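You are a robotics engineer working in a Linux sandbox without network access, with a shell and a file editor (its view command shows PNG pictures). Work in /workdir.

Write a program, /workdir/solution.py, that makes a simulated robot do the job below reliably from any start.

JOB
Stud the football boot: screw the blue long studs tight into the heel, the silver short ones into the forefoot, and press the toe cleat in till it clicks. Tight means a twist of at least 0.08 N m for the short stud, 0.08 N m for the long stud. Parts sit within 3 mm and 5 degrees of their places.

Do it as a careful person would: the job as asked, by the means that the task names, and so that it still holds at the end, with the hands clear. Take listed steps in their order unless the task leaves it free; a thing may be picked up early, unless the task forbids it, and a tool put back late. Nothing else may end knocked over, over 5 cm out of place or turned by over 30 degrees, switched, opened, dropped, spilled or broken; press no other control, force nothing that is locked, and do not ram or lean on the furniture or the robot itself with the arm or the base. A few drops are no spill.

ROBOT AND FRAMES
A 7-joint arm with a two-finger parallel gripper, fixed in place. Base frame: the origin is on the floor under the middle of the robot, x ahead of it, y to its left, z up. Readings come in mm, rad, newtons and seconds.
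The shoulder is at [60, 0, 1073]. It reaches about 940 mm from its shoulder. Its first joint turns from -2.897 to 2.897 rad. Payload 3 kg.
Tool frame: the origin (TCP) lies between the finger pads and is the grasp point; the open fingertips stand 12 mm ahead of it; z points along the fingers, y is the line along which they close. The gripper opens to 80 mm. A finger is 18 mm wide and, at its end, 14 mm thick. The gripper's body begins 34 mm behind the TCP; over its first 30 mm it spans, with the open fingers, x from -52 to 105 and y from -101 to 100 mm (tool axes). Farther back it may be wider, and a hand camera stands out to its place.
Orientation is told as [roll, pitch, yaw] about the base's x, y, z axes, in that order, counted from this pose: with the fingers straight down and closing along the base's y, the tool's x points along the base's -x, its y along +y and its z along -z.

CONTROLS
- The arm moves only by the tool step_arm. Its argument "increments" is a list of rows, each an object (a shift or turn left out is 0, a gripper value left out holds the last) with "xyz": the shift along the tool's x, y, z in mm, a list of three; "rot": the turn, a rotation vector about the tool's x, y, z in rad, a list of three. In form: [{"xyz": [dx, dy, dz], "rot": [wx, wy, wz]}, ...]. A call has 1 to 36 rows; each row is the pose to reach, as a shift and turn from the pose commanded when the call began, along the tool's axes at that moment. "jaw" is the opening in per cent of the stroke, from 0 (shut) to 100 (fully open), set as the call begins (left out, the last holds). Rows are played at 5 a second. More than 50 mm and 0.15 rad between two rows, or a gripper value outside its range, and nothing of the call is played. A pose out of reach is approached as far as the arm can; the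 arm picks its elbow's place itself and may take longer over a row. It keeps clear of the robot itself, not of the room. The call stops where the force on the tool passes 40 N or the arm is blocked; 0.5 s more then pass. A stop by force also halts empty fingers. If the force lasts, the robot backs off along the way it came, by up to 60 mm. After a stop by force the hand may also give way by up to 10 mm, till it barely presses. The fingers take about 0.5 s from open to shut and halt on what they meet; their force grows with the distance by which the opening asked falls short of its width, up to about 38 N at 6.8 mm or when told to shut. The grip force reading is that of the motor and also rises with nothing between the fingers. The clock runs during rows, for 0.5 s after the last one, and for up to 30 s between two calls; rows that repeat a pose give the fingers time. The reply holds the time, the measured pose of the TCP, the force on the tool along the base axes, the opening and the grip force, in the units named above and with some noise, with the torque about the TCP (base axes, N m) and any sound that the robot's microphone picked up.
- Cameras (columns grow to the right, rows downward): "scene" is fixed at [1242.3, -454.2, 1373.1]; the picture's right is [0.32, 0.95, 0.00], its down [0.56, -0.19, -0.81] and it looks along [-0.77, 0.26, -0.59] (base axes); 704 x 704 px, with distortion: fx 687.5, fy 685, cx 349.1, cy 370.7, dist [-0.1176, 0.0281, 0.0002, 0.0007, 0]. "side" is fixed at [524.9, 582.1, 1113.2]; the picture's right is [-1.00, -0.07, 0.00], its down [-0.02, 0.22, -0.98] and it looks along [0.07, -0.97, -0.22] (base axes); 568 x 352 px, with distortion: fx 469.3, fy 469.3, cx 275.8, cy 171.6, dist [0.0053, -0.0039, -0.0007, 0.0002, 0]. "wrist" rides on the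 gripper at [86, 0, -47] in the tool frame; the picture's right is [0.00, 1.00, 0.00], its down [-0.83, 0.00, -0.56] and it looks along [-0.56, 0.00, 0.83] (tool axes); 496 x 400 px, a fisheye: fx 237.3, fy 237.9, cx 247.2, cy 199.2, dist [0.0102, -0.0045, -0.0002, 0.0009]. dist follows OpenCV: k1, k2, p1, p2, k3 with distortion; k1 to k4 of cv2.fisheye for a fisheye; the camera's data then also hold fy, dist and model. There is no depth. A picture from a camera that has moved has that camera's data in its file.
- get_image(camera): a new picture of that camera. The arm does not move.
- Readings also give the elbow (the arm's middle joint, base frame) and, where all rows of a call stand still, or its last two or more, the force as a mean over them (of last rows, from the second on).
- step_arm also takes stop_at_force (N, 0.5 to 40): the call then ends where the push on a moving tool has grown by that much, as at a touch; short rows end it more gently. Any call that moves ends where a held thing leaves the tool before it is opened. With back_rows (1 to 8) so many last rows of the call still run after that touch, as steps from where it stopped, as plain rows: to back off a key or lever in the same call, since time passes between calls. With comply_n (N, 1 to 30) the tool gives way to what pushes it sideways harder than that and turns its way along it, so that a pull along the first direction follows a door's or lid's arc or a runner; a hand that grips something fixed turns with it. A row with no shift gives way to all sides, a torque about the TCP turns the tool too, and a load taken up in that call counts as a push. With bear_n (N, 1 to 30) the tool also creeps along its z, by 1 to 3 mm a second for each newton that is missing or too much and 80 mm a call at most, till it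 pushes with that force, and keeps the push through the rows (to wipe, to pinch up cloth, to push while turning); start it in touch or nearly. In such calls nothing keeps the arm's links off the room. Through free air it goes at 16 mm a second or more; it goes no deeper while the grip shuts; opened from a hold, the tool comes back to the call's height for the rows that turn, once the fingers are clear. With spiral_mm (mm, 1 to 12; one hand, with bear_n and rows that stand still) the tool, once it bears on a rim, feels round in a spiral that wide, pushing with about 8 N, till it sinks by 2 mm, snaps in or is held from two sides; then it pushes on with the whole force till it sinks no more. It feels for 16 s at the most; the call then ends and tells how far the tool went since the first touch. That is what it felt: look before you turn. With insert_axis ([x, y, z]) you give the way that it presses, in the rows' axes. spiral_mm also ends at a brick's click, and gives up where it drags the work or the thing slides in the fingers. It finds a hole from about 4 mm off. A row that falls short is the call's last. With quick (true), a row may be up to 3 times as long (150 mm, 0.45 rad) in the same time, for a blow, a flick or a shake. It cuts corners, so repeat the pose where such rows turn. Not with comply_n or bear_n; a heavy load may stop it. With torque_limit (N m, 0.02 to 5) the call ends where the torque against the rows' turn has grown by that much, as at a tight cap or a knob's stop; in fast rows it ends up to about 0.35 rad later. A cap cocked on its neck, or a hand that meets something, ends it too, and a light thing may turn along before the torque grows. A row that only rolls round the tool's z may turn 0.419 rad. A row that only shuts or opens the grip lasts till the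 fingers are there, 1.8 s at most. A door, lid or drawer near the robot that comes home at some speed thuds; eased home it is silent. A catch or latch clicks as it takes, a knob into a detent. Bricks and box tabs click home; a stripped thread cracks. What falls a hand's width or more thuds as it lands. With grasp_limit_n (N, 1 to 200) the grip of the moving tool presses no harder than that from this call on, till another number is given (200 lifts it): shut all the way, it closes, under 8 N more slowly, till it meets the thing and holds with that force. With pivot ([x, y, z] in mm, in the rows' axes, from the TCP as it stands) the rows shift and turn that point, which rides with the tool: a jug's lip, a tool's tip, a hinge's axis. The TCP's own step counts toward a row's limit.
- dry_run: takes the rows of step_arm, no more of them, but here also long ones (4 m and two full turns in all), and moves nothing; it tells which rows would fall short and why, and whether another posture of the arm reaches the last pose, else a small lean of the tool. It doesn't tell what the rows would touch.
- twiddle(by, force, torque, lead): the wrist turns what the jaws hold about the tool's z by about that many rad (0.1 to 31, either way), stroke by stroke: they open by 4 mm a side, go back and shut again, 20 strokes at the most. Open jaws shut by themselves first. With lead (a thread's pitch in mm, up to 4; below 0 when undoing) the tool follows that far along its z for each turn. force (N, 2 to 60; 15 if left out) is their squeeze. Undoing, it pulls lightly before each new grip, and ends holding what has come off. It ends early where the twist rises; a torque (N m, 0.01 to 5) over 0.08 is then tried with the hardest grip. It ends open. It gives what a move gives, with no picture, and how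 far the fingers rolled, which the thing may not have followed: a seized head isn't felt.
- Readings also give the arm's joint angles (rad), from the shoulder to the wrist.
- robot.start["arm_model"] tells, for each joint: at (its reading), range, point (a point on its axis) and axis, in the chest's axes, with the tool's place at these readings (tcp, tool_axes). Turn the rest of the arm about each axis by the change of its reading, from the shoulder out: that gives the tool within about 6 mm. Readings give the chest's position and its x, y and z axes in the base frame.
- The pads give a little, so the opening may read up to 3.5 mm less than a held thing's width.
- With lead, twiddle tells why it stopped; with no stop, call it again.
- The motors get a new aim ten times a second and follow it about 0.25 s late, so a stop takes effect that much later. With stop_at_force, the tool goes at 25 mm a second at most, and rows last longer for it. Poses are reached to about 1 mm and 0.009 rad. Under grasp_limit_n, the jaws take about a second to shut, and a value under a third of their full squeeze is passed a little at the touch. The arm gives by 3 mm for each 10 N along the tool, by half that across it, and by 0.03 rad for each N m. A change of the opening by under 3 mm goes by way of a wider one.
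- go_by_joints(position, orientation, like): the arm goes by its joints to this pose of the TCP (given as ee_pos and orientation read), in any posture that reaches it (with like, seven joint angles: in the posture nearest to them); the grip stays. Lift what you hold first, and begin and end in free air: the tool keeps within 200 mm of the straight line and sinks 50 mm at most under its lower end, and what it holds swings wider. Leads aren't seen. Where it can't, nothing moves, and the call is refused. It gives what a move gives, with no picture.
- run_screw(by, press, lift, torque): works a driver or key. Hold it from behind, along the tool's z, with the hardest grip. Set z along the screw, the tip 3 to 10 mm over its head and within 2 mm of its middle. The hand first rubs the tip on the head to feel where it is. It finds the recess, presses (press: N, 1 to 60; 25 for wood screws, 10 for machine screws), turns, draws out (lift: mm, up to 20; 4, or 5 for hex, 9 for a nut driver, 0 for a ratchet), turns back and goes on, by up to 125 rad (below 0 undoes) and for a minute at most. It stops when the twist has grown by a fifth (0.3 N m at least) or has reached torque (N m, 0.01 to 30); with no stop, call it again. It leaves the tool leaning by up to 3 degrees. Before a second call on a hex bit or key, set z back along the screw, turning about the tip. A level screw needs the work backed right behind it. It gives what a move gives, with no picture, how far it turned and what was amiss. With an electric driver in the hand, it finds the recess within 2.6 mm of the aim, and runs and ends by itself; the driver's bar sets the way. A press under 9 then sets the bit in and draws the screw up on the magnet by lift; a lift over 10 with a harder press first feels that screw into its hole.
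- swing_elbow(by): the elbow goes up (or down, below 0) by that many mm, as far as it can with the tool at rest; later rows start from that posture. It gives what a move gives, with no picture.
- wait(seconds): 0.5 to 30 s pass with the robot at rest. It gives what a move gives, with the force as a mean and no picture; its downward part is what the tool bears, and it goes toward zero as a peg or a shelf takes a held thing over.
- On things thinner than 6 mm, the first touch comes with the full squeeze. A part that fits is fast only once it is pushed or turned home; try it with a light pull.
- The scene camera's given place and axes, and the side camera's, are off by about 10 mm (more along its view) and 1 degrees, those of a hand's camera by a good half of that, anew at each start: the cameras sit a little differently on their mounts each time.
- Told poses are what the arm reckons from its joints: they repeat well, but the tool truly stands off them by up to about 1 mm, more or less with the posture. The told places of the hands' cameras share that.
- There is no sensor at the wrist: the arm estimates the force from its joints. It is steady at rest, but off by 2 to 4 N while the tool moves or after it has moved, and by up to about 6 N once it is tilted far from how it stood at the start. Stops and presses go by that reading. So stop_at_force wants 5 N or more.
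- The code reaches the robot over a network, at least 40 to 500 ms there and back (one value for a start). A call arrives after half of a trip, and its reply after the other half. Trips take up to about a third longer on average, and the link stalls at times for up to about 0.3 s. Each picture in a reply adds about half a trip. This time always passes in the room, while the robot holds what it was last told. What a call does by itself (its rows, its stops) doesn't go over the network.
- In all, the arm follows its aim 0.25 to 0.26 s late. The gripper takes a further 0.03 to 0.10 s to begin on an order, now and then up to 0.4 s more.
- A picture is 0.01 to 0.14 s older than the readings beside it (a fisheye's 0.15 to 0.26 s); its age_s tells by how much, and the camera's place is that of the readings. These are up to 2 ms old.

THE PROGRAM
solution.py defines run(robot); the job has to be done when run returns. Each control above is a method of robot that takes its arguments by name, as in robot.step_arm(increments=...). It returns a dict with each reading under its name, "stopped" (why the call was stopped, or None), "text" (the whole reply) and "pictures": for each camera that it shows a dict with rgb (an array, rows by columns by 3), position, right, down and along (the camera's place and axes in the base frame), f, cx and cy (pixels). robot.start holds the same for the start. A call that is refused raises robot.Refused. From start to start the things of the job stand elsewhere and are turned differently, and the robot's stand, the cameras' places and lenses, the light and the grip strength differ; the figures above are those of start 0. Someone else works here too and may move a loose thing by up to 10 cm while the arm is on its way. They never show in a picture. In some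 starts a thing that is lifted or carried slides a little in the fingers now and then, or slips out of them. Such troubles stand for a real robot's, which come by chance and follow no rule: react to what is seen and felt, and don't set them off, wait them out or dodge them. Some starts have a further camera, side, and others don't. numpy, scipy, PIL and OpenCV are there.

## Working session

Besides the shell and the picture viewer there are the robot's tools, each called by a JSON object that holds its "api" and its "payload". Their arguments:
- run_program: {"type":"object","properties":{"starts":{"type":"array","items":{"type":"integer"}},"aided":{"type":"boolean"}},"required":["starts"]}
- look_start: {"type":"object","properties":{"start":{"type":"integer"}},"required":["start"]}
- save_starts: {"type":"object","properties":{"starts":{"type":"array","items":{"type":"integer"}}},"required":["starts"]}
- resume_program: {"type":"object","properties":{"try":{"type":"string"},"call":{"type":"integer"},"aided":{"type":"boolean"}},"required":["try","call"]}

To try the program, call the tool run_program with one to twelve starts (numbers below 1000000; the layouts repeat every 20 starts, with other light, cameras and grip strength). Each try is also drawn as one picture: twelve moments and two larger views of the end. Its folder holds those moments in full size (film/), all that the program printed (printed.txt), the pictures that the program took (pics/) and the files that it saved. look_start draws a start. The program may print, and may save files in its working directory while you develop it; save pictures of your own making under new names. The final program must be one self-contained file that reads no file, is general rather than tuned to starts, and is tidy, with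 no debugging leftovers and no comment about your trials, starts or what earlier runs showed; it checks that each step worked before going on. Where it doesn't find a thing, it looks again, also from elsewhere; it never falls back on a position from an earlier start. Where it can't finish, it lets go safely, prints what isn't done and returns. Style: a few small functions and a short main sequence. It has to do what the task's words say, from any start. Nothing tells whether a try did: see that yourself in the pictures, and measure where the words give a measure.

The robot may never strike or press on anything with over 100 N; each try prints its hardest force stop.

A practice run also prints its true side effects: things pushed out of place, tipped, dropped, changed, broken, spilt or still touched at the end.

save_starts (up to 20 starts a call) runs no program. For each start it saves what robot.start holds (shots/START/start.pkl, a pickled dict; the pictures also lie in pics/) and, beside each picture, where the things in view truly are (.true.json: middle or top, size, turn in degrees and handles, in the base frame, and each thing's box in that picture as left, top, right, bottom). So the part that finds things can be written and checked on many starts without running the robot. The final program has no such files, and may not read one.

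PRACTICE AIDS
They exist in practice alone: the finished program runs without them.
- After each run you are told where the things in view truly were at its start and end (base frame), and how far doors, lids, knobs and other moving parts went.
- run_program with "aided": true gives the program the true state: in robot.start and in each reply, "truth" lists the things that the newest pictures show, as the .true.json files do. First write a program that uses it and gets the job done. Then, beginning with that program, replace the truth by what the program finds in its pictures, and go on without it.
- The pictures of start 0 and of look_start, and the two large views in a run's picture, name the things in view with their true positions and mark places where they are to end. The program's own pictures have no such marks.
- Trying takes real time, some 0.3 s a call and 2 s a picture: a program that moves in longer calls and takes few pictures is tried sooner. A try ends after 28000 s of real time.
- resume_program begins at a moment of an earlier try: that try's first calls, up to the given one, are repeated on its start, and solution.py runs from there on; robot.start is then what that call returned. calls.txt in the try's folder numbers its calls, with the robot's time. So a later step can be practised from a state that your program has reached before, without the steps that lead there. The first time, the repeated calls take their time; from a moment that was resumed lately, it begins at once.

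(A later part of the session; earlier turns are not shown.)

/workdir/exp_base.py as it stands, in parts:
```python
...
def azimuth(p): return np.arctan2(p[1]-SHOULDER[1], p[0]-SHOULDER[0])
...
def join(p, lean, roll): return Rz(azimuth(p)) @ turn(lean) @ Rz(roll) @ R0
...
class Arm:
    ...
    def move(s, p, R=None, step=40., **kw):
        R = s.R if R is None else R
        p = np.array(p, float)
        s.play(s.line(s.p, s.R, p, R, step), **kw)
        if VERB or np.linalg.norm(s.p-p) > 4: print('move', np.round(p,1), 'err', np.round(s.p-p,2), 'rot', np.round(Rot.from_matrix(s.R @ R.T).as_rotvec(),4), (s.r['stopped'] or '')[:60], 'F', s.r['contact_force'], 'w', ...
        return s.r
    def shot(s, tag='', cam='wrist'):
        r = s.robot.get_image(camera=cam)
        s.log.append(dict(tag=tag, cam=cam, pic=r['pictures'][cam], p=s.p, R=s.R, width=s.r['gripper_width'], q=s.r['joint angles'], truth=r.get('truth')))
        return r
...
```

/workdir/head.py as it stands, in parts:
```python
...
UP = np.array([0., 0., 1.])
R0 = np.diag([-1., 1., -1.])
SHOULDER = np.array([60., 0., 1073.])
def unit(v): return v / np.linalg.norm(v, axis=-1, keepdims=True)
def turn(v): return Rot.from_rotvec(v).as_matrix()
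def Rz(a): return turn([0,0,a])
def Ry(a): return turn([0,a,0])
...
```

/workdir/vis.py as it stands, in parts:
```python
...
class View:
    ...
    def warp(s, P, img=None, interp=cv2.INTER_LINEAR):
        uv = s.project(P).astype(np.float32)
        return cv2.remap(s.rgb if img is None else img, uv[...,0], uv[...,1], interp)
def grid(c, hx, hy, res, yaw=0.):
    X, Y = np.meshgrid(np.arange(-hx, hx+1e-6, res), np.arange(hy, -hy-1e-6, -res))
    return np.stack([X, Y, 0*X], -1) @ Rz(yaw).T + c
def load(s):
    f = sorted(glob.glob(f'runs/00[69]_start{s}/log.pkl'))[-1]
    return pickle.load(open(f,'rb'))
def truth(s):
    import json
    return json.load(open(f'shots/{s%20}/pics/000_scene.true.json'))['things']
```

```bash
cd /workdir && cat cal.py eng.py srch.py
```

```text
from vis import *
from scipy.optimize import least_squares
import sys
SOCK = np.array([[-90.2,26.8,0],[-90.2,-26.8,0],[19,33,0],[19,-35,0],[73.2,37.4,0],[73.2,-32.8,0.]])
def edge_field(img, s1=0.8, s2=2.5, eps=0.012):
    L = cv2.GaussianBlur(np.log(img.astype(np.float32)+20), (0,0), s1)
    gx, gy = cv2.Sobel(L,-1,1,0)/8, cv2.Sobel(L,-1,0,1)/8
    xx, yy, xy = (gx*gx).mean(2), (gy*gy).mean(2), (gx*gy).mean(2)
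    n = cv2.GaussianBlur(xx+yy,(0,0),s2) + eps**2
    return np.dstack([(xx-yy)/n, 2*xy/n])
def ring_response(view, G, res, radii=(5.3,)):
    w = view.warp(G, interp=cv2.INTER_CUBIC)
    F = edge_field(w, 0.5/res, 1.5/res, 0.015*res)
    k = np.arange(-8/res, 8/res+.1)*res; X,Y = np.meshgrid(k,k); r=np.hypot(X,Y); a=np.arctan2(Y,X)
    ring = sum(np.exp(-((r-q)/0.45)**2) for q in radii); ring/=ring.sum()
    S = cv2.filter2D(F[...,0],-1,ring*np.cos(2*a)) + cv2.filter2D(F[...,1],-1,ring*np.sin(2*a))
    return S, w
def peak(S, i, j, n):
    i0,j0=max(i-n,1),max(j-n,1)
    sub=S[i0:min(i+n+1,S.shape[0]-1), j0:min(j+n+1,S.shape[1]-1)]
    a,b=np.unravel_index(sub.argmax(), sub.shape); i,j=i0+a,j0+b
    f=lambda l,c,r: 0.5*(l-r)/min(l-2*c+r,-1e-6)
    return i+np.clip(f(*S[i-1:i+2,j]),-1,1), j+np.clip(f(*S[i,j-1:j+2]),-1,1), S[i,j]
def sockets(view, c, yaw, reach=20, res=0.5, radii=(5.3,)):
    G = grid(c, 150, 85, res, yaw)
    S,w = ring_response(view, G, res, radii)
    D = cv2.dilate(S, np.ones((9,9)))
    n=int(reach/res); best=(-1,)
    for sc in (np.arange(.84,1.19,.03) if reach>10 else [1]):
      for da in (np.radians([-6,-3,0,3,6]) if reach>10 else [0]):
        Q=sc*SOCK@Rz(da).T
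        ij = np.round(np.c_[85-Q[:,1], 150+Q[:,0]]/res).astype(int)
        tot = sum(D[i-n:i+n+1, j-n:j+n+1] for i,j in ij)
        if tot.max()>best[0]: best=(tot.max(), ij+np.array(np.unravel_index(tot.argmax(), tot.shape))-n)
    out=[]
    for k,(i,j) in enumerate(best[1]):
        a,b,v = peak(S,i,j,int(3/res))
        P = c + Rz(yaw)@[b*res-150, 85-a*res, 0]
        out.append((k, view.project(P), v))
    return out
def calibrate(s, verbose=False, radii=(5.3,), intr=False):
    L=[l for l in load(s) if l['tag']=='boot']; b=truth(s)[0]
    V=[View(l['pic']) for l in L]
    c=np.array([*b['centre'][:2],865.]); yaw=np.radians(b['yaw'])
    x=np.r_[np.zeros(6), (c+SOCK@Rz(yaw).T).ravel(), 0,0,0]
    base=[dict(v.pic) for v in V]
    for it in range(3):
        obs=[[o for o in sockets(v,c,yaw,28 if it==0 else 4,radii=radii) if o[2]>0.35] for v in V]
        def f(x):
            r=[]
            for v,o,p0 in zip(V,obs,base):
                v.set(x[:6])
                if intr: v.pic=dict(p0, f=p0['f']*(1+x[24]/100), fy=p0['fy']*(1+x[24]/100), cx=p0['cx']+x[25], cy=p0['cy']+x[26])
                if o: r.append((v.project(x[6:24].reshape(6,3)[[a[0] for a in o]])-[a[1] for a in o]).ravel())
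            return np.concatenate(r+[x[24:]*0.01])
        sol=least_squares(f,x,loss='soft_l1',f_scale=0.5,x_scale=np.r_[1,1,1,.005,.005,.005,np.ones(21)]); x=sol.x; r=f(x)
        P=x[6:24].reshape(6,3); c[2]=P[:,2].mean()
    if verbose:
        print(s,'fix',x[:3].round(2),np.degrees(x[3:6]).round(2),x[24:].round(2),'n',len(r)//2,'med',np.median(np.abs(r)).round(2),'rms',r.std().round(2), 'score', np.median([a[2] for o in obs for a in o]).round(2))
        print(((P-[*c[:2],0])@Rz(yaw)).round(1).tolist())
    return x[:6], P
if __name__=='__main__':
    for s in (0,17):
        for rad in [(4.6,),(5.0,),(5.4,),(3.0,),(3.4,),(3.2,5.)]:
            print(rad); calibrate(s,True,rad)
        calibrate(s,True,(5.,),True)
from vis import *
from scipy.spatial import ConvexHull
from scipy.optimize import minimize
def ring(r, z, n=24, half=0., phase=0.):
    a = (np.arange(n)+.5)*2*np.pi/n + phase
    return np.c_[r*np.cos(a), r*np.sin(a)+half*np.sign(np.sin(a)), np.full(n, z)]
class Shape:
    def __init__(s, *pieces, step=1.5):
        s.hulls=[]; rows=[]
        for k, rings in enumerate(pieces):
            h = ConvexHull(np.vstack(rings)); s.hulls.append(np.unique(h.equations.round(6),axis=0))
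            for i, near in enumerate(h.neighbors):
                for m, j in enumerate(near):
                    n1, n2 = h.equations[i,:3], h.equations[j,:3]
                    if j > i and n1@n2 < 0.9995:
                        a, b = h.points[np.delete(h.simplices[i], m)]; L=np.linalg.norm(b-a); n=int(np.ceil(L/step))
                        rows += [np.r_[a+(b-a)*t, (b-a)/n, n1, n2, k] for t in (np.arange(n)+.5)/n]
        r=np.array(rows); s.P, s.T, s.N1, s.N2, s.k = r[:,:3], r[:,3:6], r[:,6:9], r[:,9:12], r[:,12]
        s.sharp = (s.N1*s.N2).sum(1) < 0.87
        s.V = np.vstack([np.vstack(p) for p in pieces])
        s.D = [s.P@H[:,:3].T + H[:,3] for H in s.hulls]
    def edges(s, eye):
        v = unit(eye - s.P.mean(0))
        a, b = s.N1@v > 0, s.N2@v > 0
        i = np.flatnonzero((a != b) | (a & b & s.sharp))
        keep = np.ones(len(i), bool)
        for k, (H, D) in enumerate(zip(s.hulls, s.D)):
            nv = H[:,:3]@v + 1e-9; t = -(D[i]+0.02)/nv
            keep &= (s.k[i]==k) | (np.maximum(t[:, nv<0].max(1), 0) > t[:, nv>0].min(1))
        i = i[keep]
        return s.P[i], s.T[i]
def stud(body, hexh=8., rt=5., rb=7.9, pin=5.5, rp=2.4):
    return Shape([ring(rp,0,12), ring(rp,pin,12)], [ring(9.24,pin,6), ring(9.24,pin+hexh,6)], [ring(rb,pin+hexh), ring(rt,pin+body)])
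def cleat():
    def oct(w,l,c,z): return np.array([[sx*a,sy*b,z] for sx in (-1,1) for sy in (-1,1) for a,b in ((w,l-c),(w-c,l))],float)
    return Shape([ring(3,0,12,8), ring(3,6,12,8)], [ring(6,6,16,8), ring(6,12,16,8), oct(2.5,11,0.1,20)])
def field(img, s1=0.8, s2=2.5, eps=0.012):
    L = cv2.GaussianBlur(np.log(img.astype(np.float32)+20), (0,0), s1)
    gx, gy = cv2.Sobel(L,-1,1,0)/8, cv2.Sobel(L,-1,0,1)/8
    xx, yy, xy = (gx*gx).mean(2), (gy*gy).mean(2), (gx*gy).mean(2)
    n = cv2.GaussianBlur(xx+yy,(0,0),s2) + eps**2
    return np.dstack([(xx-yy)/n, 2*xy/n])
def body_pose(t):
    """truth -> (R, origin) assuming yaw = local x heading"""
    pass
def draw(view, shape, R, o, img, c, sc, col=(0,255,255)):
    P,T = shape.edges(R.T@(view.c-o))
    for u in view.project(P@R.T+o):
        cv2.circle(img, tuple(np.round((u-c)*sc+img.shape[0]/2-.5).astype(int)), 1, col, -1)
def crop(view, P, n=64, sc=4):
    c = view.project(P)
    w = cv2.getRectSubPix(view.rgb.copy(), (n,n), tuple(map(float,c)))
    w = cv2.resize(w,None,fx=sc,fy=sc,interpolation=cv2.INTER_CUBIC)[:,:,::-1]
    return np.ascontiguousarray((255*(np.clip(w/max(np.percentile(w,99),1),0,1))**0.8).astype(np.uint8)), c
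from eng import *
def slab(w,l,r,z): 
    a=(np.arange(16)+.5)*np.pi/8
    return np.c_[r*np.cos(a)+(w-r)*np.sign(np.cos(a)), r*np.sin(a)+(l-r)*np.sign(np.sin(a)), np.full(16,z)]
def cleat(tw=2.8,tl=11,th=6,bh=15,r=3.3,uw=3.2,ul=11):
    return Shape([slab(tw-.6,tl-.6,1.5,0), slab(tw,tl,1.8,1.2), slab(tw,tl,1.8,th)], [slab(6,14,r,th), slab(6,14,r,bh), slab(uw,ul,.5,20)])
KINDS={'short':(stud(13),[0,40,90,122,180]),'long':(stud(18),[0,40,90,107,180]),'cleat':(cleat(),[0,90,180])}
def prep(v):
    if not hasattr(v,'F'): v.F=field(v.rgb); v.Fb=cv2.GaussianBlur(v.F,(0,0),0.8)
    return v
def sees(v,P):
    u=v.project(P); 
    return 22<u[1] and (u[1]<245 or abs(u[0]-247)<55 and u[1]<335) and np.hypot(u[0]-247,u[1]-199)<235
def place(shape,tilt,head,xy,floor):
    R=Rz(head)@Ry(np.radians(tilt)); mid=np.array([0,0,shape.V[:,2].max()/2])
    o=np.r_[xy-(R@mid)[:2], floor-(shape.V@R[2]).min()]
    return R,o
def match(shape,R,o,views,n,step,floor,coarse=False,beta=0.45):
    g=np.arange(-n,n+1)*step; D=np.stack(np.meshgrid(g,g,indexing='ij'),-1).reshape(-1,2)
    tot=0; wsum=0
    for v in views:
        P,T=shape.edges(R.T@(v.c-o)); P=P@R.T+o; k=P[:,2]>floor-.2; P=P[k]; T=T[k]@R.T
        u=v.project(np.vstack([P-T/2,P+T/2,P.mean(0)+[[0,0,0],[1,0,0],[0,1,0]]])); m=len(P)
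        t=u[m:2*m]-u[:m]; w=np.hypot(*t.T); a=2*np.arctan2(t[:,1],t[:,0])
        c=u[:m]+t/2; d2=((c[:,None]-c)**2).sum(-1)
        w=w/np.maximum(1,(np.exp(-d2/8)*np.maximum(np.cos(a[:,None]-a),0))@w/5.0)
        uv=((u[:m]+t/2)[None]+(D@(u[-2:]-u[-3]))[:,None]).astype(np.float32)
        F=cv2.remap(v.Fb if coarse else v.F,uv,None,cv2.INTER_LINEAR)
        S=(np.clip(-F[...,0]*np.cos(a)-F[...,1]*np.sin(a),-.5,1.6)-beta)@w
        S=S.reshape(2*n+1,-1)
        if not coarse: S=0.5*S+0.5*cv2.dilate(S,np.ones((3,3)))
        tot=tot+S; wsum+=w.sum()
    i=tot.argmax()
    return tot.flat[i], D[i], tot.flat[i]/wsum+beta
def search(kind,xy,views,floor=720,beta=0.45):
    shape,tilts=KINDS[kind]; out=[]
    for tilt in tilts:
        span=360 if tilt%180 else 180 if kind=='cleat' else 60
        c=[(match(shape,*place(shape,tilt,h,xy,floor),views,5,1.,floor,True,beta),h) for h in np.radians(np.arange(0,span,12))]
        (s,d,q),h0=max(c,key=lambda x:x[0][0])
        c=[(match(shape,*place(shape,tilt,h,xy+d,floor),views,4,.35,floor,False,beta),h) for h in h0+np.radians(np.arange(-9,10,3))]
        (s,d2,q),h=max(c,key=lambda x:x[0][0])
        out.append((s,q,kind,tilt,h,xy+d+d2))
    return sorted(out,key=lambda x:-x[0])
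if __name__=='__main__':
    import sys
    FX=pickle.load(open('fix.pkl','rb')); rng=np.random.default_rng(0)
    for s in FX:
        L=load(s); E=[]
        for i,t in enumerate(truth(s)[1:8]):
            if s==15 and i==5: continue
            kind={'short stud':'short','long stud':'long','toe cleat':'cleat'}[t['name']]
            c=np.array(t['centre']); floor=720 if c[2]<735 else 736 if kind=='cleat' else 730.5
            line=f"{s} {kind:5s} {t['tilt']:3d}"
            for tag in (f'part{i}',):
                V=[prep(v) for v in (View(l['pic'],FX[s]) for l in L if l['tag']==tag) if sees(v,c)]
                r=search(kind,c[:2]+rng.uniform(-3,3,2),V,floor)
                line+=f" | n{len(V)} {r[0][3]:3d}{' ' if r[0][3]==t['tilt'] else '!'} {r[0][0]:4.0f} q{r[0][1]:.2f} 2nd {r[1][3]:3d} {r[1][0]/r[0][0]:.2f} e{np.linalg.norm(r[0][5]-c[:2]):.1f} h{np.degrees(r[0][4]):.0f}"
            az=azimuth(c); 
            if r[0][3]!=t['tilt'] or r[1][0]/r[0][0]>.5: print(line,t['yaw'])
            E.append((Rz(-az)[:2,:2]@(r[0][5]-c[:2])))
        print(s,'err radial,tang',np.mean(E,0).round(1),np.std(E,0).round(1))
```

```bash
cd /workdir && cat exp_base.py | sed -n 1,400p | tail -n 90; cat runs/008_start3/solution.py | tail -n 70; cat z.py mont.py
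```

```text
        return r
    def save(s):
        pickle.dump(s.log, open('log.pkl','wb'))
class View:
    def __init__(s, pic, fix=None):
        s.pic = pic; s.rgb = pic['rgb']
        s.A0 = np.array([pic['right'], pic['down'], pic['along']], float).T
        u,_,vt = np.linalg.svd(s.A0); s.A0 = u@vt
        s.c0 = np.array(pic['position'], float)
        s.set(np.zeros(6) if fix is None else fix)
    def set(s, fix):
        s.c = s.c0 + s.A0 @ fix[:3]; s.A = s.A0 @ turn(fix[3:6])
    def project(s, P):
        q = (P - s.c) @ s.A; k = s.pic['dist']
        r = np.hypot(q[...,0], q[...,1]) + 1e-9
        if s.pic['model'] == 'fisheye':
            t = np.arctan2(r, q[...,2]); t2 = t*t
            m = t*(1+t2*(k[0]+t2*(k[1]+t2*(k[2]+t2*k[3]))))/r
        else:
            t2 = np.minimum((r/np.maximum(q[...,2],1))**2, 1.5)
            m = (1+t2*(k[0]+t2*k[1]))/np.maximum(q[...,2],1)
        return np.stack([s.pic['f']*m*q[...,0]+s.pic['cx'], s.pic['fy']*m*q[...,1]+s.pic['cy']], -1)
    def warp(s, P, img=None, interp=cv2.INTER_LINEAR):
        uv = s.project(P).astype(np.float32)
        return cv2.remap(s.rgb if img is None else img, uv[...,0], uv[...,1], interp)
def grid(c, hx, hy, res, yaw=0.):
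    X, Y = np.meshgrid(np.arange(-hx, hx+1e-6, res), np.arange(hy, -hy-1e-6, -res))
    return np.stack([X, Y, 0*X], -1) @ Rz(yaw).T + c
SOCK = np.array([[-85,27,0],[-85,-27,0],[20,33,0],[20,-33,0],[73,33,0],[73,-33,0.]])
def edge_field(img, s1=0.8, s2=2.5, eps=0.012):
    L = cv2.GaussianBlur(np.log(img.astype(np.float32)+20), (0,0), s1)
    gx, gy = cv2.Sobel(L,-1,1,0)/8, cv2.Sobel(L,-1,0,1)/8
    xx, yy, xy = (gx*gx).mean(2), (gy*gy).mean(2), (gx*gy).mean(2)
    n = cv2.GaussianBlur(xx+yy,(0,0),s2) + eps**2
    return np.dstack([(xx-yy)/n, 2*xy/n])
def ring_response(view, G, res, radii=(5.3,)):
    w = view.warp(G, interp=cv2.INTER_CUBIC)
    F = edge_field(w, 0.5/res, 1.5/res, 0.015*res)
    k = np.arange(-8/res, 8/res+.1)*res; X,Y = np.meshgrid(k,k); r=np.hypot(X,Y); a=np.arctan2(Y,X)
    ring = sum(np.exp(-((r-q)/0.45)**2) for q in radii); ring/=ring.sum()
    S = cv2.filter2D(F[...,0],-1,ring*np.cos(2*a)) + cv2.filter2D(F[...,1],-1,ring*np.sin(2*a))
    return S, w
def peak(S, i, j, n):
    i0,j0=max(i-n,1),max(j-n,1)
    sub=S[i0:min(i+n+1,S.shape[0]-1), j0:min(j+n+1,S.shape[1]-1)]
    a,b=np.unravel_index(sub.argmax(), sub.shape); i,j=i0+a,j0+b
    f=lambda l,c,r: 0.5*(l-r)/min(l-2*c+r,-1e-6)
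    return i+np.clip(f(*S[i-1:i+2,j]),-1,1), j+np.clip(f(*S[i,j-1:j+2]),-1,1), S[i,j]
def sockets(view, c, yaw, reach=20, res=0.5, radii=(5.3,)):
    G = grid(c, 130, 70, res, yaw)
    S,w = ring_response(view, G, res, radii)
    D = cv2.dilate(S, np.ones((7,7)))
    n=int(reach/res)
    ij = np.round(np.c_[70-SOCK[:,1], 130+SOCK[:,0]]/res).astype(int)
    tot = sum(D[i-n:i+n+1, j-n:j+n+1] for i,j in ij)
    di,dj = np.array(np.unravel_index(tot.argmax(), tot.shape))-n
    out=[]
    for k,(i,j) in enumerate(ij):
        a,b,v = peak(S,i+di,j+dj,int(5/res))
        P = c + Rz(yaw)@[b*res-130, 70-a*res, 0]
        out.append((k, view.project(P), v))
    return out

from scipy.optimize import least_squares
def calib(a, c, yaw):
    V=[]; d=np.radians
    for roll, pitch, side, t in [(-90,0,0,(40,0,110)), (0,0,0,(10,0,130)), (0,-28,0,(0,0,110)), (0,0,25,(20,0,120)), (0,0,-25,(20,0,120)), (90,0,0,(40,0,110)), (180,0,0,(60,0,110)), (180,28,0,(40,0,120))]:
        R = Rz(azimuth(c)+d(roll)) @ Ry(d(pitch)) @ Rx(d(side)) @ R0
        p = c - R @ np.array(t, float)
        while not reachable(p, R, 700): p -= 5*unit(p-SHOULDER)*[1,1,0]
        a.move(p, R, jaw=100); V.append(View(a.shot('boot')['pictures']['wrist']))
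    x=np.r_[np.zeros(6), (c+SOCK@Rz(yaw).T).ravel()]
    for it in range(2):
        obs=[[o for o in sockets(v,c,yaw,20 if it==0 else 4,radii=(3.7,5.3)) if o[2]>0.35] for v in V]
        def f(x):
            r=[]
            for v,o in zip(V,obs):
                v.set(x[:6])
                if o: r.append((v.project(x[6:24].reshape(6,3)[[a[0] for a in o]])-[a[1] for a in o]).ravel())
            return np.concatenate(r)
        x=least_squares(f,x,loss='soft_l1',f_scale=0.5,x_scale=np.r_[1,1,1,.005,.005,.005,np.ones(18)]).x; r=f(x)
        P=x[6:24].reshape(6,3); c[2]=P[:,2].mean()
    print('fix',x[:6].round(3),np.median(np.abs(r)).round(2), P.round(1).tolist())
    return x[:6], P
def brief(r): return ' | '.join(l for l in r['text'].split('\n') if not l.startswith(('chest','elbow','joint','stops so','mean f'))).replace('; the commanded pose now lies on the row\'s line, as far along as the tool got','')
def settle(a,p,R):
    a.move(p,R)
    for k in range(2):
        if np.linalg.norm(a.p-p)>0.3 or Rot.from_matrix(a.R@R.T).magnitude()>0.004: a.move(p,R)
    print('settled', (a.p-p).round(2), Rot.from_matrix(a.R@R.T).as_rotvec().round(3), k)
    i0,j0=max(i-n,1),max(j-n,1)
    sub=S[i0:min(i+n+1,S.shape[0]-1), j0:min(j+n+1,S.shape[1]-1)]
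    a,b=np.unravel_index(sub.argmax(), sub.shape); i,j=i0+a,j0+b
    f=lambda l,c,r: 0.5*(l-r)/min(l-2*c+r,-1e-6)
    return i+np.clip(f(*S[i-1:i+2,j]),-1,1), j+np.clip(f(*S[i,j-1:j+2]),-1,1), S[i,j]
def sockets(view, c, yaw, reach=20, res=0.5, radii=(5.3,)):
    G = grid(c, 130, 70, res, yaw)
    S,w = ring_response(view, G, res, radii)
    D = cv2.dilate(S, np.ones((7,7)))
    n=int(reach/res)
    ij = np.round(np.c_[70-SOCK[:,1], 130+SOCK[:,0]]/res).astype(int)
    tot = sum(D[i-n:i+n+1, j-n:j+n+1] for i,j in ij)
    di,dj = np.array(np.unravel_index(tot.argmax(), tot.shape))-n
    out=[]
    for k,(i,j) in enumerate(ij):
        a,b,v = peak(S,i+di,j+dj,int(5/res))
        P = c + Rz(yaw)@[b*res-130, 70-a*res, 0]
        out.append((k, view.project(P), v))
    return out

from scipy.optimize import least_squares
def calib(a, c, yaw):
    V=[]; d=np.radians
    for roll, pitch, side, t in [(-90,0,0,(40,0,110)), (0,0,0,(10,0,130)), (0,-28,0,(0,0,110)), (0,0,25,(20,0,120)), (0,0,-25,(20,0,120)), (90,0,0,(40,0,110)), (180,0,0,(60,0,110)), (180,28,0,(40,0,120))]:
        R = Rz(azimuth(c)+d(roll)) @ Ry(d(pitch)) @ Rx(d(side)) @ R0
        p = c - R @ np.array(t, float)
        while not reachable(p, R, 700): p -= 5*unit(p-SHOULDER)*[1,1,0]
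        a.move(p, R, jaw=100); V.append(View(a.shot('boot')['pictures']['wrist']))
    x=np.r_[np.zeros(6), (c+SOCK@Rz(yaw).T).ravel()]
    for it in range(2):
        obs=[[o for o in sockets(v,c,yaw,20 if it==0 else 4,radii=(3.7,5.3)) if o[2]>0.35] for v in V]
        def f(x):
            r=[]
            for v,o in zip(V,obs):
                v.set(x[:6])
                if o: r.append((v.project(x[6:24].reshape(6,3)[[a[0] for a in o]])-[a[1] for a in o]).ravel())
            return np.concatenate(r)
        x=least_squares(f,x,loss='soft_l1',f_scale=0.5,x_scale=np.r_[1,1,1,.005,.005,.005,np.ones(18)]).x; r=f(x)
        P=x[6:24].reshape(6,3); c[2]=P[:,2].mean()
    print('fix',x[:6].round(3),np.median(np.abs(r)).round(2), P.round(1).tolist())
    return x[:6], P
def brief(r): return ' | '.join(l for l in r['text'].split('\n') if not l.startswith(('chest','elbow','joint','stops so','mean f'))).replace('; the commanded pose now lies on the row\'s line, as far along as the tool got','')
def settle(a,p,R):
    a.move(p,R)
    for k in range(2):
        if np.linalg.norm(a.p-p)>0.3 or Rot.from_matrix(a.R@R.T).magnitude()>0.004: a.move(p,R)
    print('settled', (a.p-p).round(2), Rot.from_matrix(a.R@R.T).as_rotvec().round(3), k)
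def run(robot):
    a = Arm(robot); T = robot.start['truth']; d=np.radians
    c = np.array([*T[0]['centre'][:2], 863.]); yaw = d(T[0]['yaw'])
    fix, P = calib(a, c, yaw)
    for t, S in ((T[5], P[0]), (T[2], P[2])):
        q = np.array(t['centre'], float)
        y = d(t['yaw']) + np.pi/2; az = azimuth(q)
        y = az + (y-az+d(30)) % d(60) - d(30)
        R = tool(d(93))
        a.move([*a.p[:2], 930]); a.move([*q[:2], 930], R, jaw=40); a.move([*q[:2], 770], R)
        settle(a, np.array([*q[:2], 738.7]), R); a.shot('pre')
        print(brief(a.move(a.p, R, jaw=0)))
        a.move([*q[:2], 770], R); a.shot('held'); a.move([*q[:2], 930], R)
        R = tool(azimuth(S)+d(45))
        a.move([*S[:2], 930], R); settle(a, S+[0,0,13+5.5+4], R); a.shot('hover')
        print(brief(a.move(S+[0,0,10], R, step=1, stop_at_force=5))); a.shot('in')
        print('depth', a.p-S)
        for k in range(4):
            a.r = robot.twiddle(by=15, lead=0.8, torque=0.15); print(brief(a.r)); a.shot('tw')
            if a.r['stopped']: break
        a.move(a.p+[0,0,40], jaw=50); a.shot('after')
        print([x for x in a.log[-1]['truth'] if 'stud' in x['name'] and x['centre'][2]>800])
    a.save()
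from srch import *
FX=pickle.load(open('fix.pkl','rb'))
rows=[]
for s,i,tilt,floor in ((13,6,180,720),(17,6,0,720),(6,6,0,736),(16,6,90,720),(17,0,180,720)):
    c=np.array(truth(s)[1+i]['centre']); kind='cleat' if i==6 else 'short'
    V=[prep(View(l['pic'],FX[s])) for l in load(s) if l['tag']==f'part{i}']
    r=[x for x in search(kind,c[:2],V,floor) if x[3]==tilt][0]; sh=KINDS[kind][0]
    R,o=place(sh,tilt,r[4],r[5],floor); ims=[]
    for v in V:
        im,cc=crop(v,c,70,4); draw(v,sh,R,o,im,cc,4,(0,0,255)); ims.append(im)
    rows.append(np.hstack(ims))
cv2.imwrite('v/a.png',np.vstack(rows))
import pickle, numpy as np, cv2, json
for k in range(5):
    ims=[]
    for i in range(4*k,4*k+4):
        s=pickle.load(open(f'shots/{i}/start.pkl','rb'))
        im=cv2.resize(s['pictures']['scene']['rgb'],(704,704))[:,:,::-1].copy()
        cv2.putText(im,str(i),(10,30),0,1,(0,255,255),2)
        ims.append(im)
    cv2.imwrite(f'v/m{k}.png',np.vstack([np.hstack(ims[:2]),np.hstack(ims[2:])]))
```

```bash
cd /workdir && python3 -c "
from vis import *
for s in range(20):
    T=truth(s)
    print(s, ' | '.join(f\"{t['name'][:5]} {np.round(t['centre']).astype(int).tolist()} t{t['tilt']} y{t['yaw']}\" for t in T))
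"; cat shots/0/pics/000_scene.true.json | head -c 2500
```

```text
0 footb [746, -48, 792] t0 y-103.0 | short [734, -434, 729] t0 y177.0 | short [611, -408, 729] t0 y46.0 | short [648, -450, 740] t0 y-90.0 | short [637, -546, 729] t180 y72.0 | long  [731, -341, 732] t0 y-158.0 | long  [744, -473, 728] t107 y-110.0 | toe c [649, -356, 746] t0 y14.0
1 footb [414, 445, 792] t0 y71.0 | short [553, 292, 729] t0 y55.0 | short [494, 237, 729] t0 y45.0 | short [703, 209, 729] t180 y-125.0 | short [590, 137, 729] t0 y29.0 | long  [617, 102, 732] t0 y-95.0 | long  [668, 118, 728] t107 y62.0 | toe c [662, 230, 730] t0 y-43.0
2 footb [433, -441, 792] t0 y-41.0 | short [297, -551, 729] t0 y13.0 | short [156, -693, 729] t0 y-73.0 | short [98, -622, 729] t0 y-106.0 | short [206, -688, 729] t0 y-106.0 | long  [263, -574, 742] t0 y-135.0 | long  [198, -509, 728] t107 y82.0 | toe c [183, -602, 746] t0 y-81.0
3 footb [80, 654, 792] t0 y102.0 | short [229, 681, 729] t0 y89.0 | short [352, 559, 729] t0 y-49.0 | short [264, 682, 729] t0 y23.0 | short [374, 677, 729] t0 y47.0 | long  [277, 560, 732] t0 y101.0 | long  [443, 556, 728] t107 y43.0 | toe c [333, 676, 730] t0 y61.0
4 footb [553, -14, 792] t0 y-136.0 | short [458, -462, 729] t0 y1.0 | short [583, -283, 729] t0 y0.0 | short [460, -315, 729] t0 y-96.0 | short [445, -377, 729] t122 y-24.0 | long  [449, -434, 728] t107 y92.0 | long  [592, -381, 728] t107 y-136.0 | toe c [507, -280, 730] t0 y-32.0 | stud  [520, -380, 731] t0 y-90.0
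5 footb [280, 630, 794] t1 y-96.0 | short [479, 322, 729] t0 y-177.0 | short [335, 334, 729] t0 y-82.0 | short [307, 360, 729] t0 y117.0 | short [407, 441, 729] t122 y-3.0 | long  [361, 464, 732] t0 y170.0 | long  [399, 247, 732] t0 y87.0 | toe c [434, 382, 746] t0 y28.0 | stud  [389, 365, 731] t0 y-40.0
6 footb [26, 728, 792] t0 y38.0 | short [280, 658, 729] t0 y110.0 | short [394, 607, 729] t0 y-8.0 | short [400, 648, 740] t0 y0.0 | short [477, 675, 729] t0 y72.0 | long  [304, 601, 728] t90 y-97.0 | long  [475, 616, 732] t0 y177.0 | toe c [425, 692, 747] t0 y0.0
7 footb [715, 93, 792] t0 y-116.0 | short [627, -385, 729] t0 y93.0 | short [728, -266, 729] t0 y144.0 | short [613, -228, 729] t0 y131.0 | short [740, -187, 729] t180 y48.0 | long  [758, -212, 728] t107 y-111.0 | long  [692, -260, 742] t0 y-90.0 | toe c [611, -177, 730] t0 y133.0
8 footb [467, 572, 792] t0 y125.0 | short [668, 182, 729] t122 y142.0 | short [639, 218, 729] t0 y-3.0 | short [640, 390, 729] t0 y8.0 | short [623, 347, 729] t122 y-161.0 | long  [673, 332, 742] t0 y-48.0 | long  [606, 270, 728] t107 y14.0 | toe c [773, 243, 746] t0 y-5.0
9 footb [35, 710, 792] t0 y129.0 | short [276, 727, 729] t0 y-24.0 | short [496, 651, 728] t90 y32.0 | short [408, 645, 740] t0 y0.0 | short [261, 643, 729] t122 y47.0 | long  [353, 734, 732] t0 y77.0 | long  [394, 597, 728] t107 y34.0 | toe c [460, 728, 730] t0 y-175.0
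10 footb [501, 426, 792] t0 y-138.0 | short [685, 269, 729] t0 y143.0 | short [642, 204, 740] t0 y-45.0 | short [645, 317, 729] t0 y-155.0 | short [699, 147, 740] t0 y-45.0 | long  [577, 263, 728] t90 y-19.0 | long  [654, 134, 732] t0 y-31.0 | toe c [704, 96, 730] t0 y85.0
11 footb [150, 678, 794] t1 y74.0 | short [216, 454, 729] t0 y-90.0 | short [413, 406, 729] t0 y-32.0 | short [327, 329, 729] t0 y-98.0 | short [285, 521, 729] t0 y37.0 | long  [228, 416, 732] t0 y-38.0 | long  [263, 392, 732] t0 y17.0 | toe c [298, 480, 746] t0 y-77.0
12 footb [572, 524, 792] t0 y105.0 | short [857, 239, 729] t122 y-90.0 | short [786, 315, 729] t0 y-140.0 | short [657, 336, 729] t0 y-16.0 | short [806, 195, 729] t0 y-87.0 | long  [709, 228, 732] t0 y-101.0 | long  [666, 270, 732] t0 y-158.0 | toe c [728, 307, 746] t0 y-133.0
13 footb [457, 419, 792] t0 y9.0 | short [589, 129, 729] t0 y156.0 | short [655, 254, 729] t122 y-141.0 | short [532, 208, 729] t0 y32.0 | short [660, 67, 729] t0 y-76.0 | long  [581, 267, 728] t107 y-44.0 | long  [680, 214, 732] t0 y32.0 | toe c [747, 180, 730] t180 y-81.0 | stud  [636, 170, 731] t0 y-45.0
14 footb [602, 486, 792] t0 y-151.0 | short [738, 219, 729] t0 y-90.0 | short [899, 237, 728] t90 y168.0 | short [682, 252, 729] t0 y29.0 | short [673, 351, 729] t0 y149.0 | long  [727, 379, 732] t0 y167.0 | long  [765, 307, 742] t0 y-46.0 | toe c [767, 185, 730] t0 y123.0
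15 footb [535, 393, 792] t0 y21.0 | short [719, 229, 729] t0 y-158.0 | short [756, 207, 729] t0 y139.0 | short [638, 164, 729] t0 y104.0 | short [861, 107, 729] t0 y-91.0 | long  [668, 206, 728] t107 y139.0 | long  [799, 168, 732] t0 y138.0 | toe c [824, 156, 726] t90 y139.0
16 footb [376, 555, 792] t0 y-73.0 | short [535, 478, 729] t0 y-56.0 | short [606, 403, 740] t0 y-12.0 | short [645, 394, 740] t0 y-12.0 | short [528, 357, 729] t0 y69.0 | long  [612, 357, 732] t0 y-92.0 | long  [664, 483, 728] t107 y60.0 | toe c [768, 473, 726] t90 y-171.0
17 footb [374, 641, 792] t0 y41.0 | short [496, 403, 729] t180 y174.0 | short [700, 370, 729] t122 y-127.0 | short [706, 349, 729] t180 y132.0 | short [689, 239, 728] t40 y93.0 | long  [612, 246, 732] t0 y99.0 | long  [527, 413, 732] t0 y-177.0 | toe c [594, 434, 730] t0 y-128.0
18 footb [460, 421, 792] t0 y48.0 | short [515, 209, 729] t0 y-168.0 | short [703, 163, 729] t0 y-57.0 | short [603, 282, 729] t0 y1.0 | short [594, 94, 729] t122 y-119.0 | long  [643, 237, 732] t0 y-120.0 | long  [564, 155, 732] t0 y-67.0 | toe c [542, 246, 746] t0 y-131.0
{"time_s": 0.0, "things": [{"name": "football boot", "centre": [746.0, -48.0, 792.0], "size": [269.0, 130.0, 145.0], "yaw": -103.0, "tilt": 0, "foot_top_z": [720.0, 865.0], "box": [423, 395, 655, 548]}, {"name": "short stud", "centre": [734.0, -434.0, 729.0], "size": [16.0, 19.0, 18.0], "yaw": 177.0, "tilt": 0, "foot_top_z": [720.0, 738.0], "box": [219, 556, 236, 574]}, {"name": "short stud", "centre": [611.0, -408.0, 729.0], "size": [16.0, 19.0, 18.0], "yaw": 46.0, "tilt": 0, "foot_top_z": [720.0, 738.0], "box": [223, 480, 238, 493]}, {"name": "short stud", "centre": [648.0, -450.0, 740.0], "size": [16.0, 19.0, 18.0], "yaw": -90.0, "tilt": 0, "foot_top_z": [730.0, 749.0], "box": [194,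 502, 209, 517]}, {"name": "short stud", "centre": [637.0, -546.0, 729.0], "size": [16.0, 19.0, 18.0], "yaw": 72.0, "tilt": 180, "foot_top_z": [720.0, 738.0], "box": [116, 517, 132, 533]}, {"name": "long stud", "centre": [731.0, -341.0, 732.0], "size": [16.0, 19.0, 24.0], "yaw": -158.0, "tilt": 0, "foot_top_z": [720.0, 743.0], "box": [296, 534, 312, 553]}, {"name": "long stud", "centre": [744.0, -473.0, 728.0], "size": [16.0, 19.0, 24.0], "yaw": -110.0, "tilt": 107, "foot_top_z": [713.0, 743.0], "box": [188, 570, 205, 592]}, {"name": "toe cleat", "centre": [649.0, -356.0, 746.0], "size": [12.0, 28.0, 20.0], "yaw": 14.0, "tilt": 0, "foot_top_z": [736.0, 756.0], "box": [264, 480, 286, 500]}]}Traceback (most recent call last):
  File "<string>", line 5, in <module>
    print(s, ' | '.join(f"{t['name'][:5]} {np.round(t['centre']).astype(int).tolist()} t{t['tilt']} y{t['yaw']}" for t in T))
             ~~~~~~~~~~^^^^^^^^^^^^^^^^^^^^^^^^^^^^^^^^^^^^^^^^^^^^^^^^^^^^^^^^^^^^^^^^^^^^^^^^^^^^^^^^^^^^^^^^^^^^^^^^^^^^^
  File "<string>", line 5, in <genexpr>
    print(s, ' | '.join(f"{t['name'][:5]} {np.round(t['centre']).astype(int).tolist()} t{t['tilt']} y{t['yaw']}" for t in T))
                                                                                         ~^^^^^^^^
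KeyError: 'tilt'
```

View /workdir/start0/pics/000_scene.png

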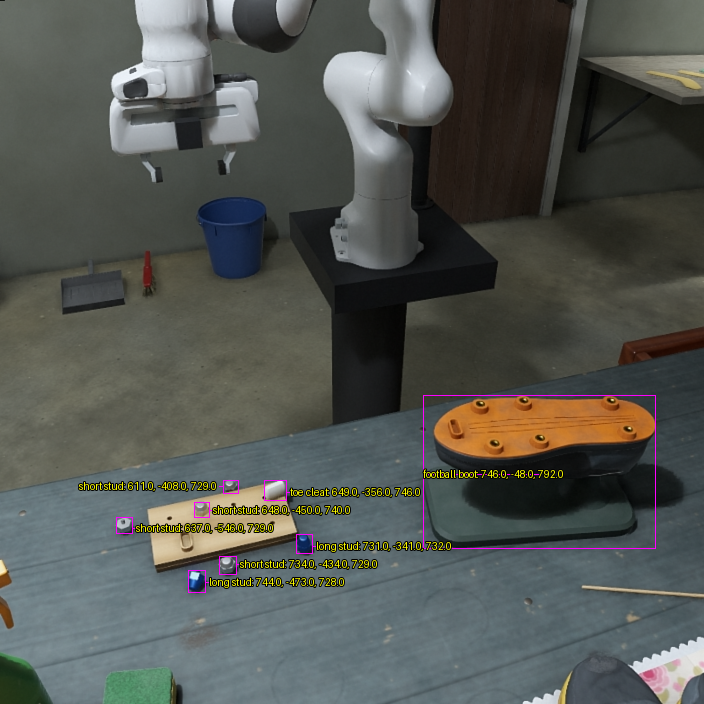

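```bash
cd /workdir && python3 -c "
from vis import *
ims=[]
for s in (4,14):
    S=pickle.load(open(f'shots/{s}/start.pkl','rb'))
    v=View(S['pictures']['scene']); G=grid(np.array([600,0 if s==4 else 300,720.]),500,650,2)
    im=v.warp(G)[:,:,::-1].copy()
    for x in range(100,1101,100): cv2.putText(im,str(x),(int((x-100)/2)-10,12),0,.35,(0,255,255))
    for k in range(0,1301,100): cv2.putText(im,str(int(G[k//2,0,1])),(0,k//2),0,.35,(0,255,255))
    ims.append(im)
cv2.imwrite('v/a.png',np.hstack(ims))
for j in S['arm_model']['joints'] if 'joints' in S['arm_model'] else S['arm_model']: print(j)
print(S['arm_model'].keys() if hasattr(S['arm_model'],'keys') else '')
print(S.keys())
"
```

```text
at
range
point
axis
slides
tcp
tool_axes
dict_keys(['at', 'range', 'point', 'axis', 'slides', 'tcp', 'tool_axes'])
dict_keys(['stopped', 'text', 'clock', 'ee_pos', 'orientation', 'contact_force', 'wrist_torque', 'gripper_width', 'gripper_force', 'joint angles', 'elbow', 'chest position', 'chest axes', 'pictures', 'arm_model'])
```

View /workdir/v/a.png

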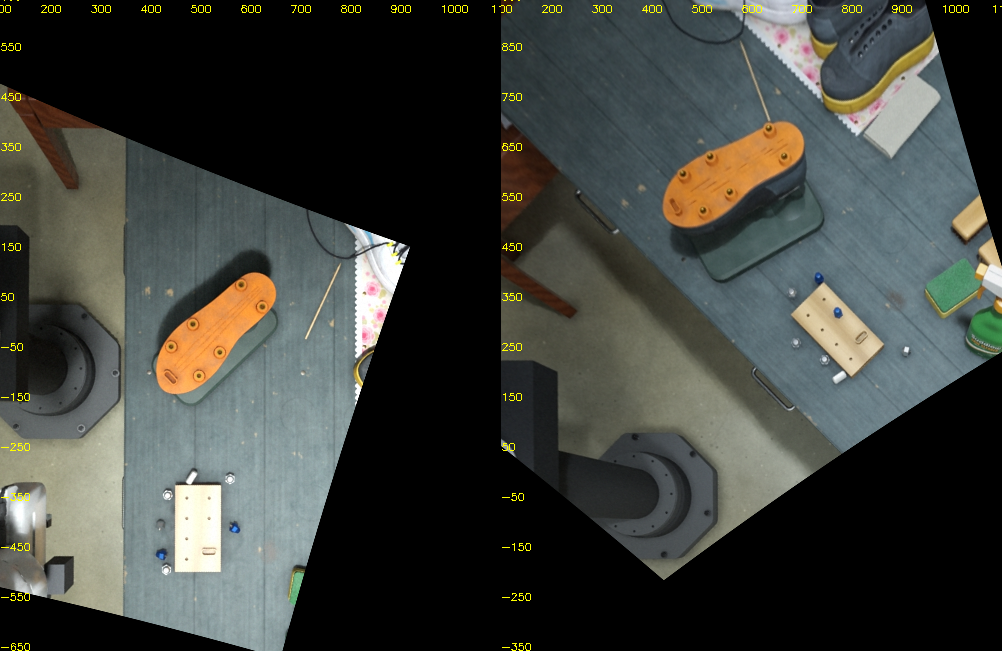

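```bash
cd /workdir
python3 -c "
from vis import *
S=pickle.load(open('shots/4/start.pkl','rb'))
m=S['arm_model']
for k in m: print(k, m[k])
"
```

```text
at [0.03648, -0.50824, -0.80425, 2.3164, -0.38258, 1.21964, -0.56287]
range [[-2.86234, 2.86234], [-1.72788, 1.72788], [-2.86234, 2.86234], [0.10472, 3.03687], [-2.86234, 2.86234], [-0.57596, 3.12414], [-3.64774, 2.07694]]
point [[60.0, 0.0, 0.0], [60.0, 0.0, 0.0], [-93.7, -5.6, 276.1], [-41.5, -63.2, 303.9], [269.3, -295.5, 243.4], [269.3, -295.5, 243.4], [343.7, -342.4, 136.3]]
axis [[0.0, 0.0, 1.0], [-0.0365, 0.9993, 0.0], [-0.4863, -0.0178, 0.8736], [0.6036, 0.7161, 0.3505], [0.7941, -0.5005, -0.3448], [0.5333, 0.846, 0.0001], [-0.0006, 0.0005, -1.0]]
slides [False, False, False, False, False, False, False]
tcp [343.6, -342.3, 36.3]
tool_axes [[-1.0, -0.0005, 0.0006], [-0.0005, 1.0, 0.0005], [-0.0006, 0.0005, -1.0]]
```

```bash
cd /workdir && ls runs; ls runs/00[2-5]*/pics | head -40; python3 -c "
from srch import *
FX=pickle.load(open('fix.pkl','rb'))
L=load(13)
t=truth(13)[8]; print(t)
ims=[]
for l in L:
    if l['tag'] in('part5','part2'):
        v=View(l['pic'],FX[13]); ims.append(v.warp(grid(np.array([636,170,736.]),95,55,.4,np.radians(-45)),interp=cv2.INTER_CUBIC)[:,:,::-1])
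cv2.imwrite('v/a.png',np.vstack([np.hstack(ims[i:i+2]) for i in (0,2,4)]))
"
```

```text
002_start0
003_start14
004_start4
005_start13
006_start0
006_start17
007_start3
008_start3
009_start13
009_start15
009_start16
009_start6
009_start9
010_start9
runs/002_start0/pics:
000_scene.json
000_scene.png
000_side.json
000_side.png
000_wrist.json
000_wrist.png
002_wrist.json
002_wrist.png
005_wrist.json
005_wrist.png
006_side.json
006_side.png
007_scene.json
007_scene.png
009_wrist.json
009_wrist.png
010_side.json
010_side.png
012_wrist.json
012_wrist.png
013_side.json
013_side.png
018_wrist.json
018_wrist.png
021_wrist.json
021_wrist.png
023_wrist.json
023_wrist.png
025_wrist.json
025_wrist.png
028_wrist.json
028_wrist.png
030_wrist.json
030_wrist.png
032_wrist.json
032_wrist.png
035_wrist.json
035_wrist.png

{'name': 'stud block', 'centre': [636.0, 170.0, 731.0], 'size': [170.0, 90.0, 23.0], 'yaw': -45.0, 'tilt': 0, 'foot_top_z': [720.0, 743.0], 'box': [191, 473, 349, 580]}
```

View /workdir/v/a.png

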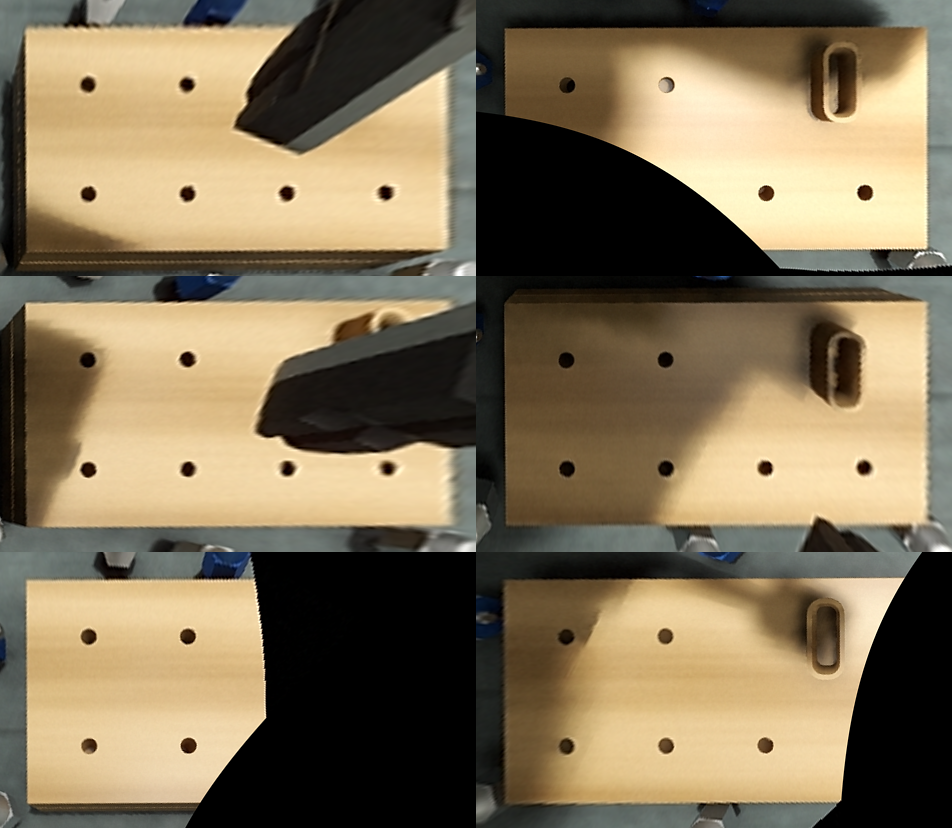

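```bash
cd /workdir
cat > kin.py <<'E'
from head import *
import pickle
S=pickle.load(open('shots/4/start.pkl','rb')); M=S['arm_model']
AT,PT,AX,RG=(np.array(M[k],float) for k in('at','point','axis','range')); PT=PT+[0,0,1073]
def fk(q):
    R=np.eye(3); t=np.zeros(3); pts=[]
    for k in range(7):
        pts.append(R@PT[k]+t); Q=turn(unit(AX[k])*(q[k]-AT[k])); t=t+R@(PT[k]-Q@PT[k]); R=R@Q
    return R@(np.array(M['tcp'])+[0,0,1073])+t, R@np.array(M['tool_axes']).T, np.array(pts)
def swivel(p,R,phi):
    """q5, q6, elbow for an elbow swung by phi from its highest place"""
    z=R[:,2]; q=p-207.1*z; d=q-SHOULDER; d=unit(d-(d@z)*z)
    for it in range(30):
        w=q-88*d; L=np.linalg.norm(w-SHOULDER); u=(w-SHOULDER)/L
        if L>716: 
            if it>10: return None
            L=716
        a=(326.6**2-392.8**2+L*L)/(2*L); h=np.sqrt(max(326.6**2-a*a,0))
        n=turn(u*phi)@unit(UP-u[2]*u); e=SHOULDER+a*u+h*n; m=np.cross(u,n)
        f=turn(-m*0.2116)@unit(w-e)
        j6=unit(np.cross(f,z)); d2=np.cross(j6,z); d2*=np.sign(d2@d)
        d=unit(d+d2)
    return np.arctan2(f@d,f@z), e, w, L, np.arctan2(d@R[:,1],-d@R[:,0])
if __name__=='__main__':
    p,R,pts=fk(AT); print(swivel(p,R,0.), AT[5:])
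    from scipy.optimize import least_squares
    def ik(p,R,q0):
        def f(q):
            a,b,pts=fk(q); return np.r_[a-p,200*Rot.from_matrix(b@R.T).as_rotvec(), 0.002*(1400-pts[3,2])]
        s=least_squares(f,np.clip(q0,RG[:,0]+.03,RG[:,1]-.03),bounds=(RG[:,0]+.02,RG[:,1]-.02),max_nfev=60)
        return s.x, np.linalg.norm(s.fun[:6])
    for r in (500,600,650,700,750,800):
        line=f'r{r}'
        for head in (0,20,40,60,90,130):
            q=np.array([0,.5,0,1.6,0,.5,-.78]); last=None
            for th in range(0,76,5):
                R=Rz(np.radians(head))@Ry(-np.radians(th))@R0; p=np.array([60+r,0,735.])
                q,e=ik(p,R,q)
                if e<1: pts=fk(q)[2]; last=(th,int(pts[3,2]),int(pts[4,2]))
            line+=f' | h{head} {last}'
        print(line,flush=True)
E
timeout 550 python3 kin.py
```

```text
(np.float64(1.1497246737149471), array([  42.47219268,   21.1534194 , 1398.44257376]), array([ 287.57305776, -274.6463517 , 1316.46756932]), np.float64(431.8524892037722), np.float64(-0.8792915001315712)) [ 1.21964 -0.56287]
r500 | h0 (25, 1271, 885) | h20 (30, 1257, 871) | h40 (75, 1252, 873) | h60 (75, 1238, 872) | h90 (75, 1203, 869) | h130 (75, 1132, 867)
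r600 | h0 (35, 1227, 854) | h20 (40, 1209, 837) | h40 (75, 1224, 871) | h60 (75, 1203, 868) | h90 (75, 1149, 862) | h130 (70, 1004, 870)
r650 | h0 (40, 1200, 837) | h20 (75, 1217, 872) | h40 (75, 1203, 869) | h60 (75, 1179, 865) | h90 (75, 1109, 857) | h130 (50, 1062, 923)
r700 | h0 (45, 1168, 819) | h20 (75, 1193, 871) | h40 (75, 1178, 867) | h60 (75, 1148, 860) | h90 (75, 1048, 848) | h130 (35, 1054, 943)
r750 | h0 (50, 1130, 800) | h20 (75, 1163, 870) | h40 (75, 1145, 863) | h60 (75, 1108, 854) | h90 (60, 994, 874) | h130 (15, 1075, 951)
r800 | h0 (60, 1052, 863) | h20 (75, 1122, 867) | h40 (75, 1102, 856) | h60 (75, 1046, 844) | h90 None | h130 None
```

```bash
cd /workdir && cat exp_base.py > solution.py && cat >> solution.py <<'E'
def lean(head, th):
    """tool pointing along head, camera side up for th>0"""
    return Rz(head+np.pi) @ Ry(th) @ R0
def run(robot):
    a = Arm(robot); d=np.radians
    p = np.array([480,-630,900.]); az=azimuth(p)
    a.move([*(a.p[:2]+[150,-50]),1000]); a.move([*p[:2],1000]); 
    for hd in (40,):
        a.move(p, lean(az+d(hd),0), jaw=20)
        for th in (40,50,60,70):
            R = lean(az+d(hd), d(th))
            a.move([*p[:2],800], R); a.move([*p[:2],775], R)
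            r=a.move([*p[:2],725], R, step=3, stop_at_force=6)
            print(hd, th, 'h', (a.p[2]-720).round(1), 'tip', (12*np.cos(d(th))+9*np.sin(d(th))).round(1), r['contact_force'], r['wrist_torque'], r['elbow'], r['joint angles'])
            a.shot('','scene'); 
            a.move([*p[:2],800], R)
        a.move(p, lean(az+d(hd),0))
E
```

```text
(no output)
```

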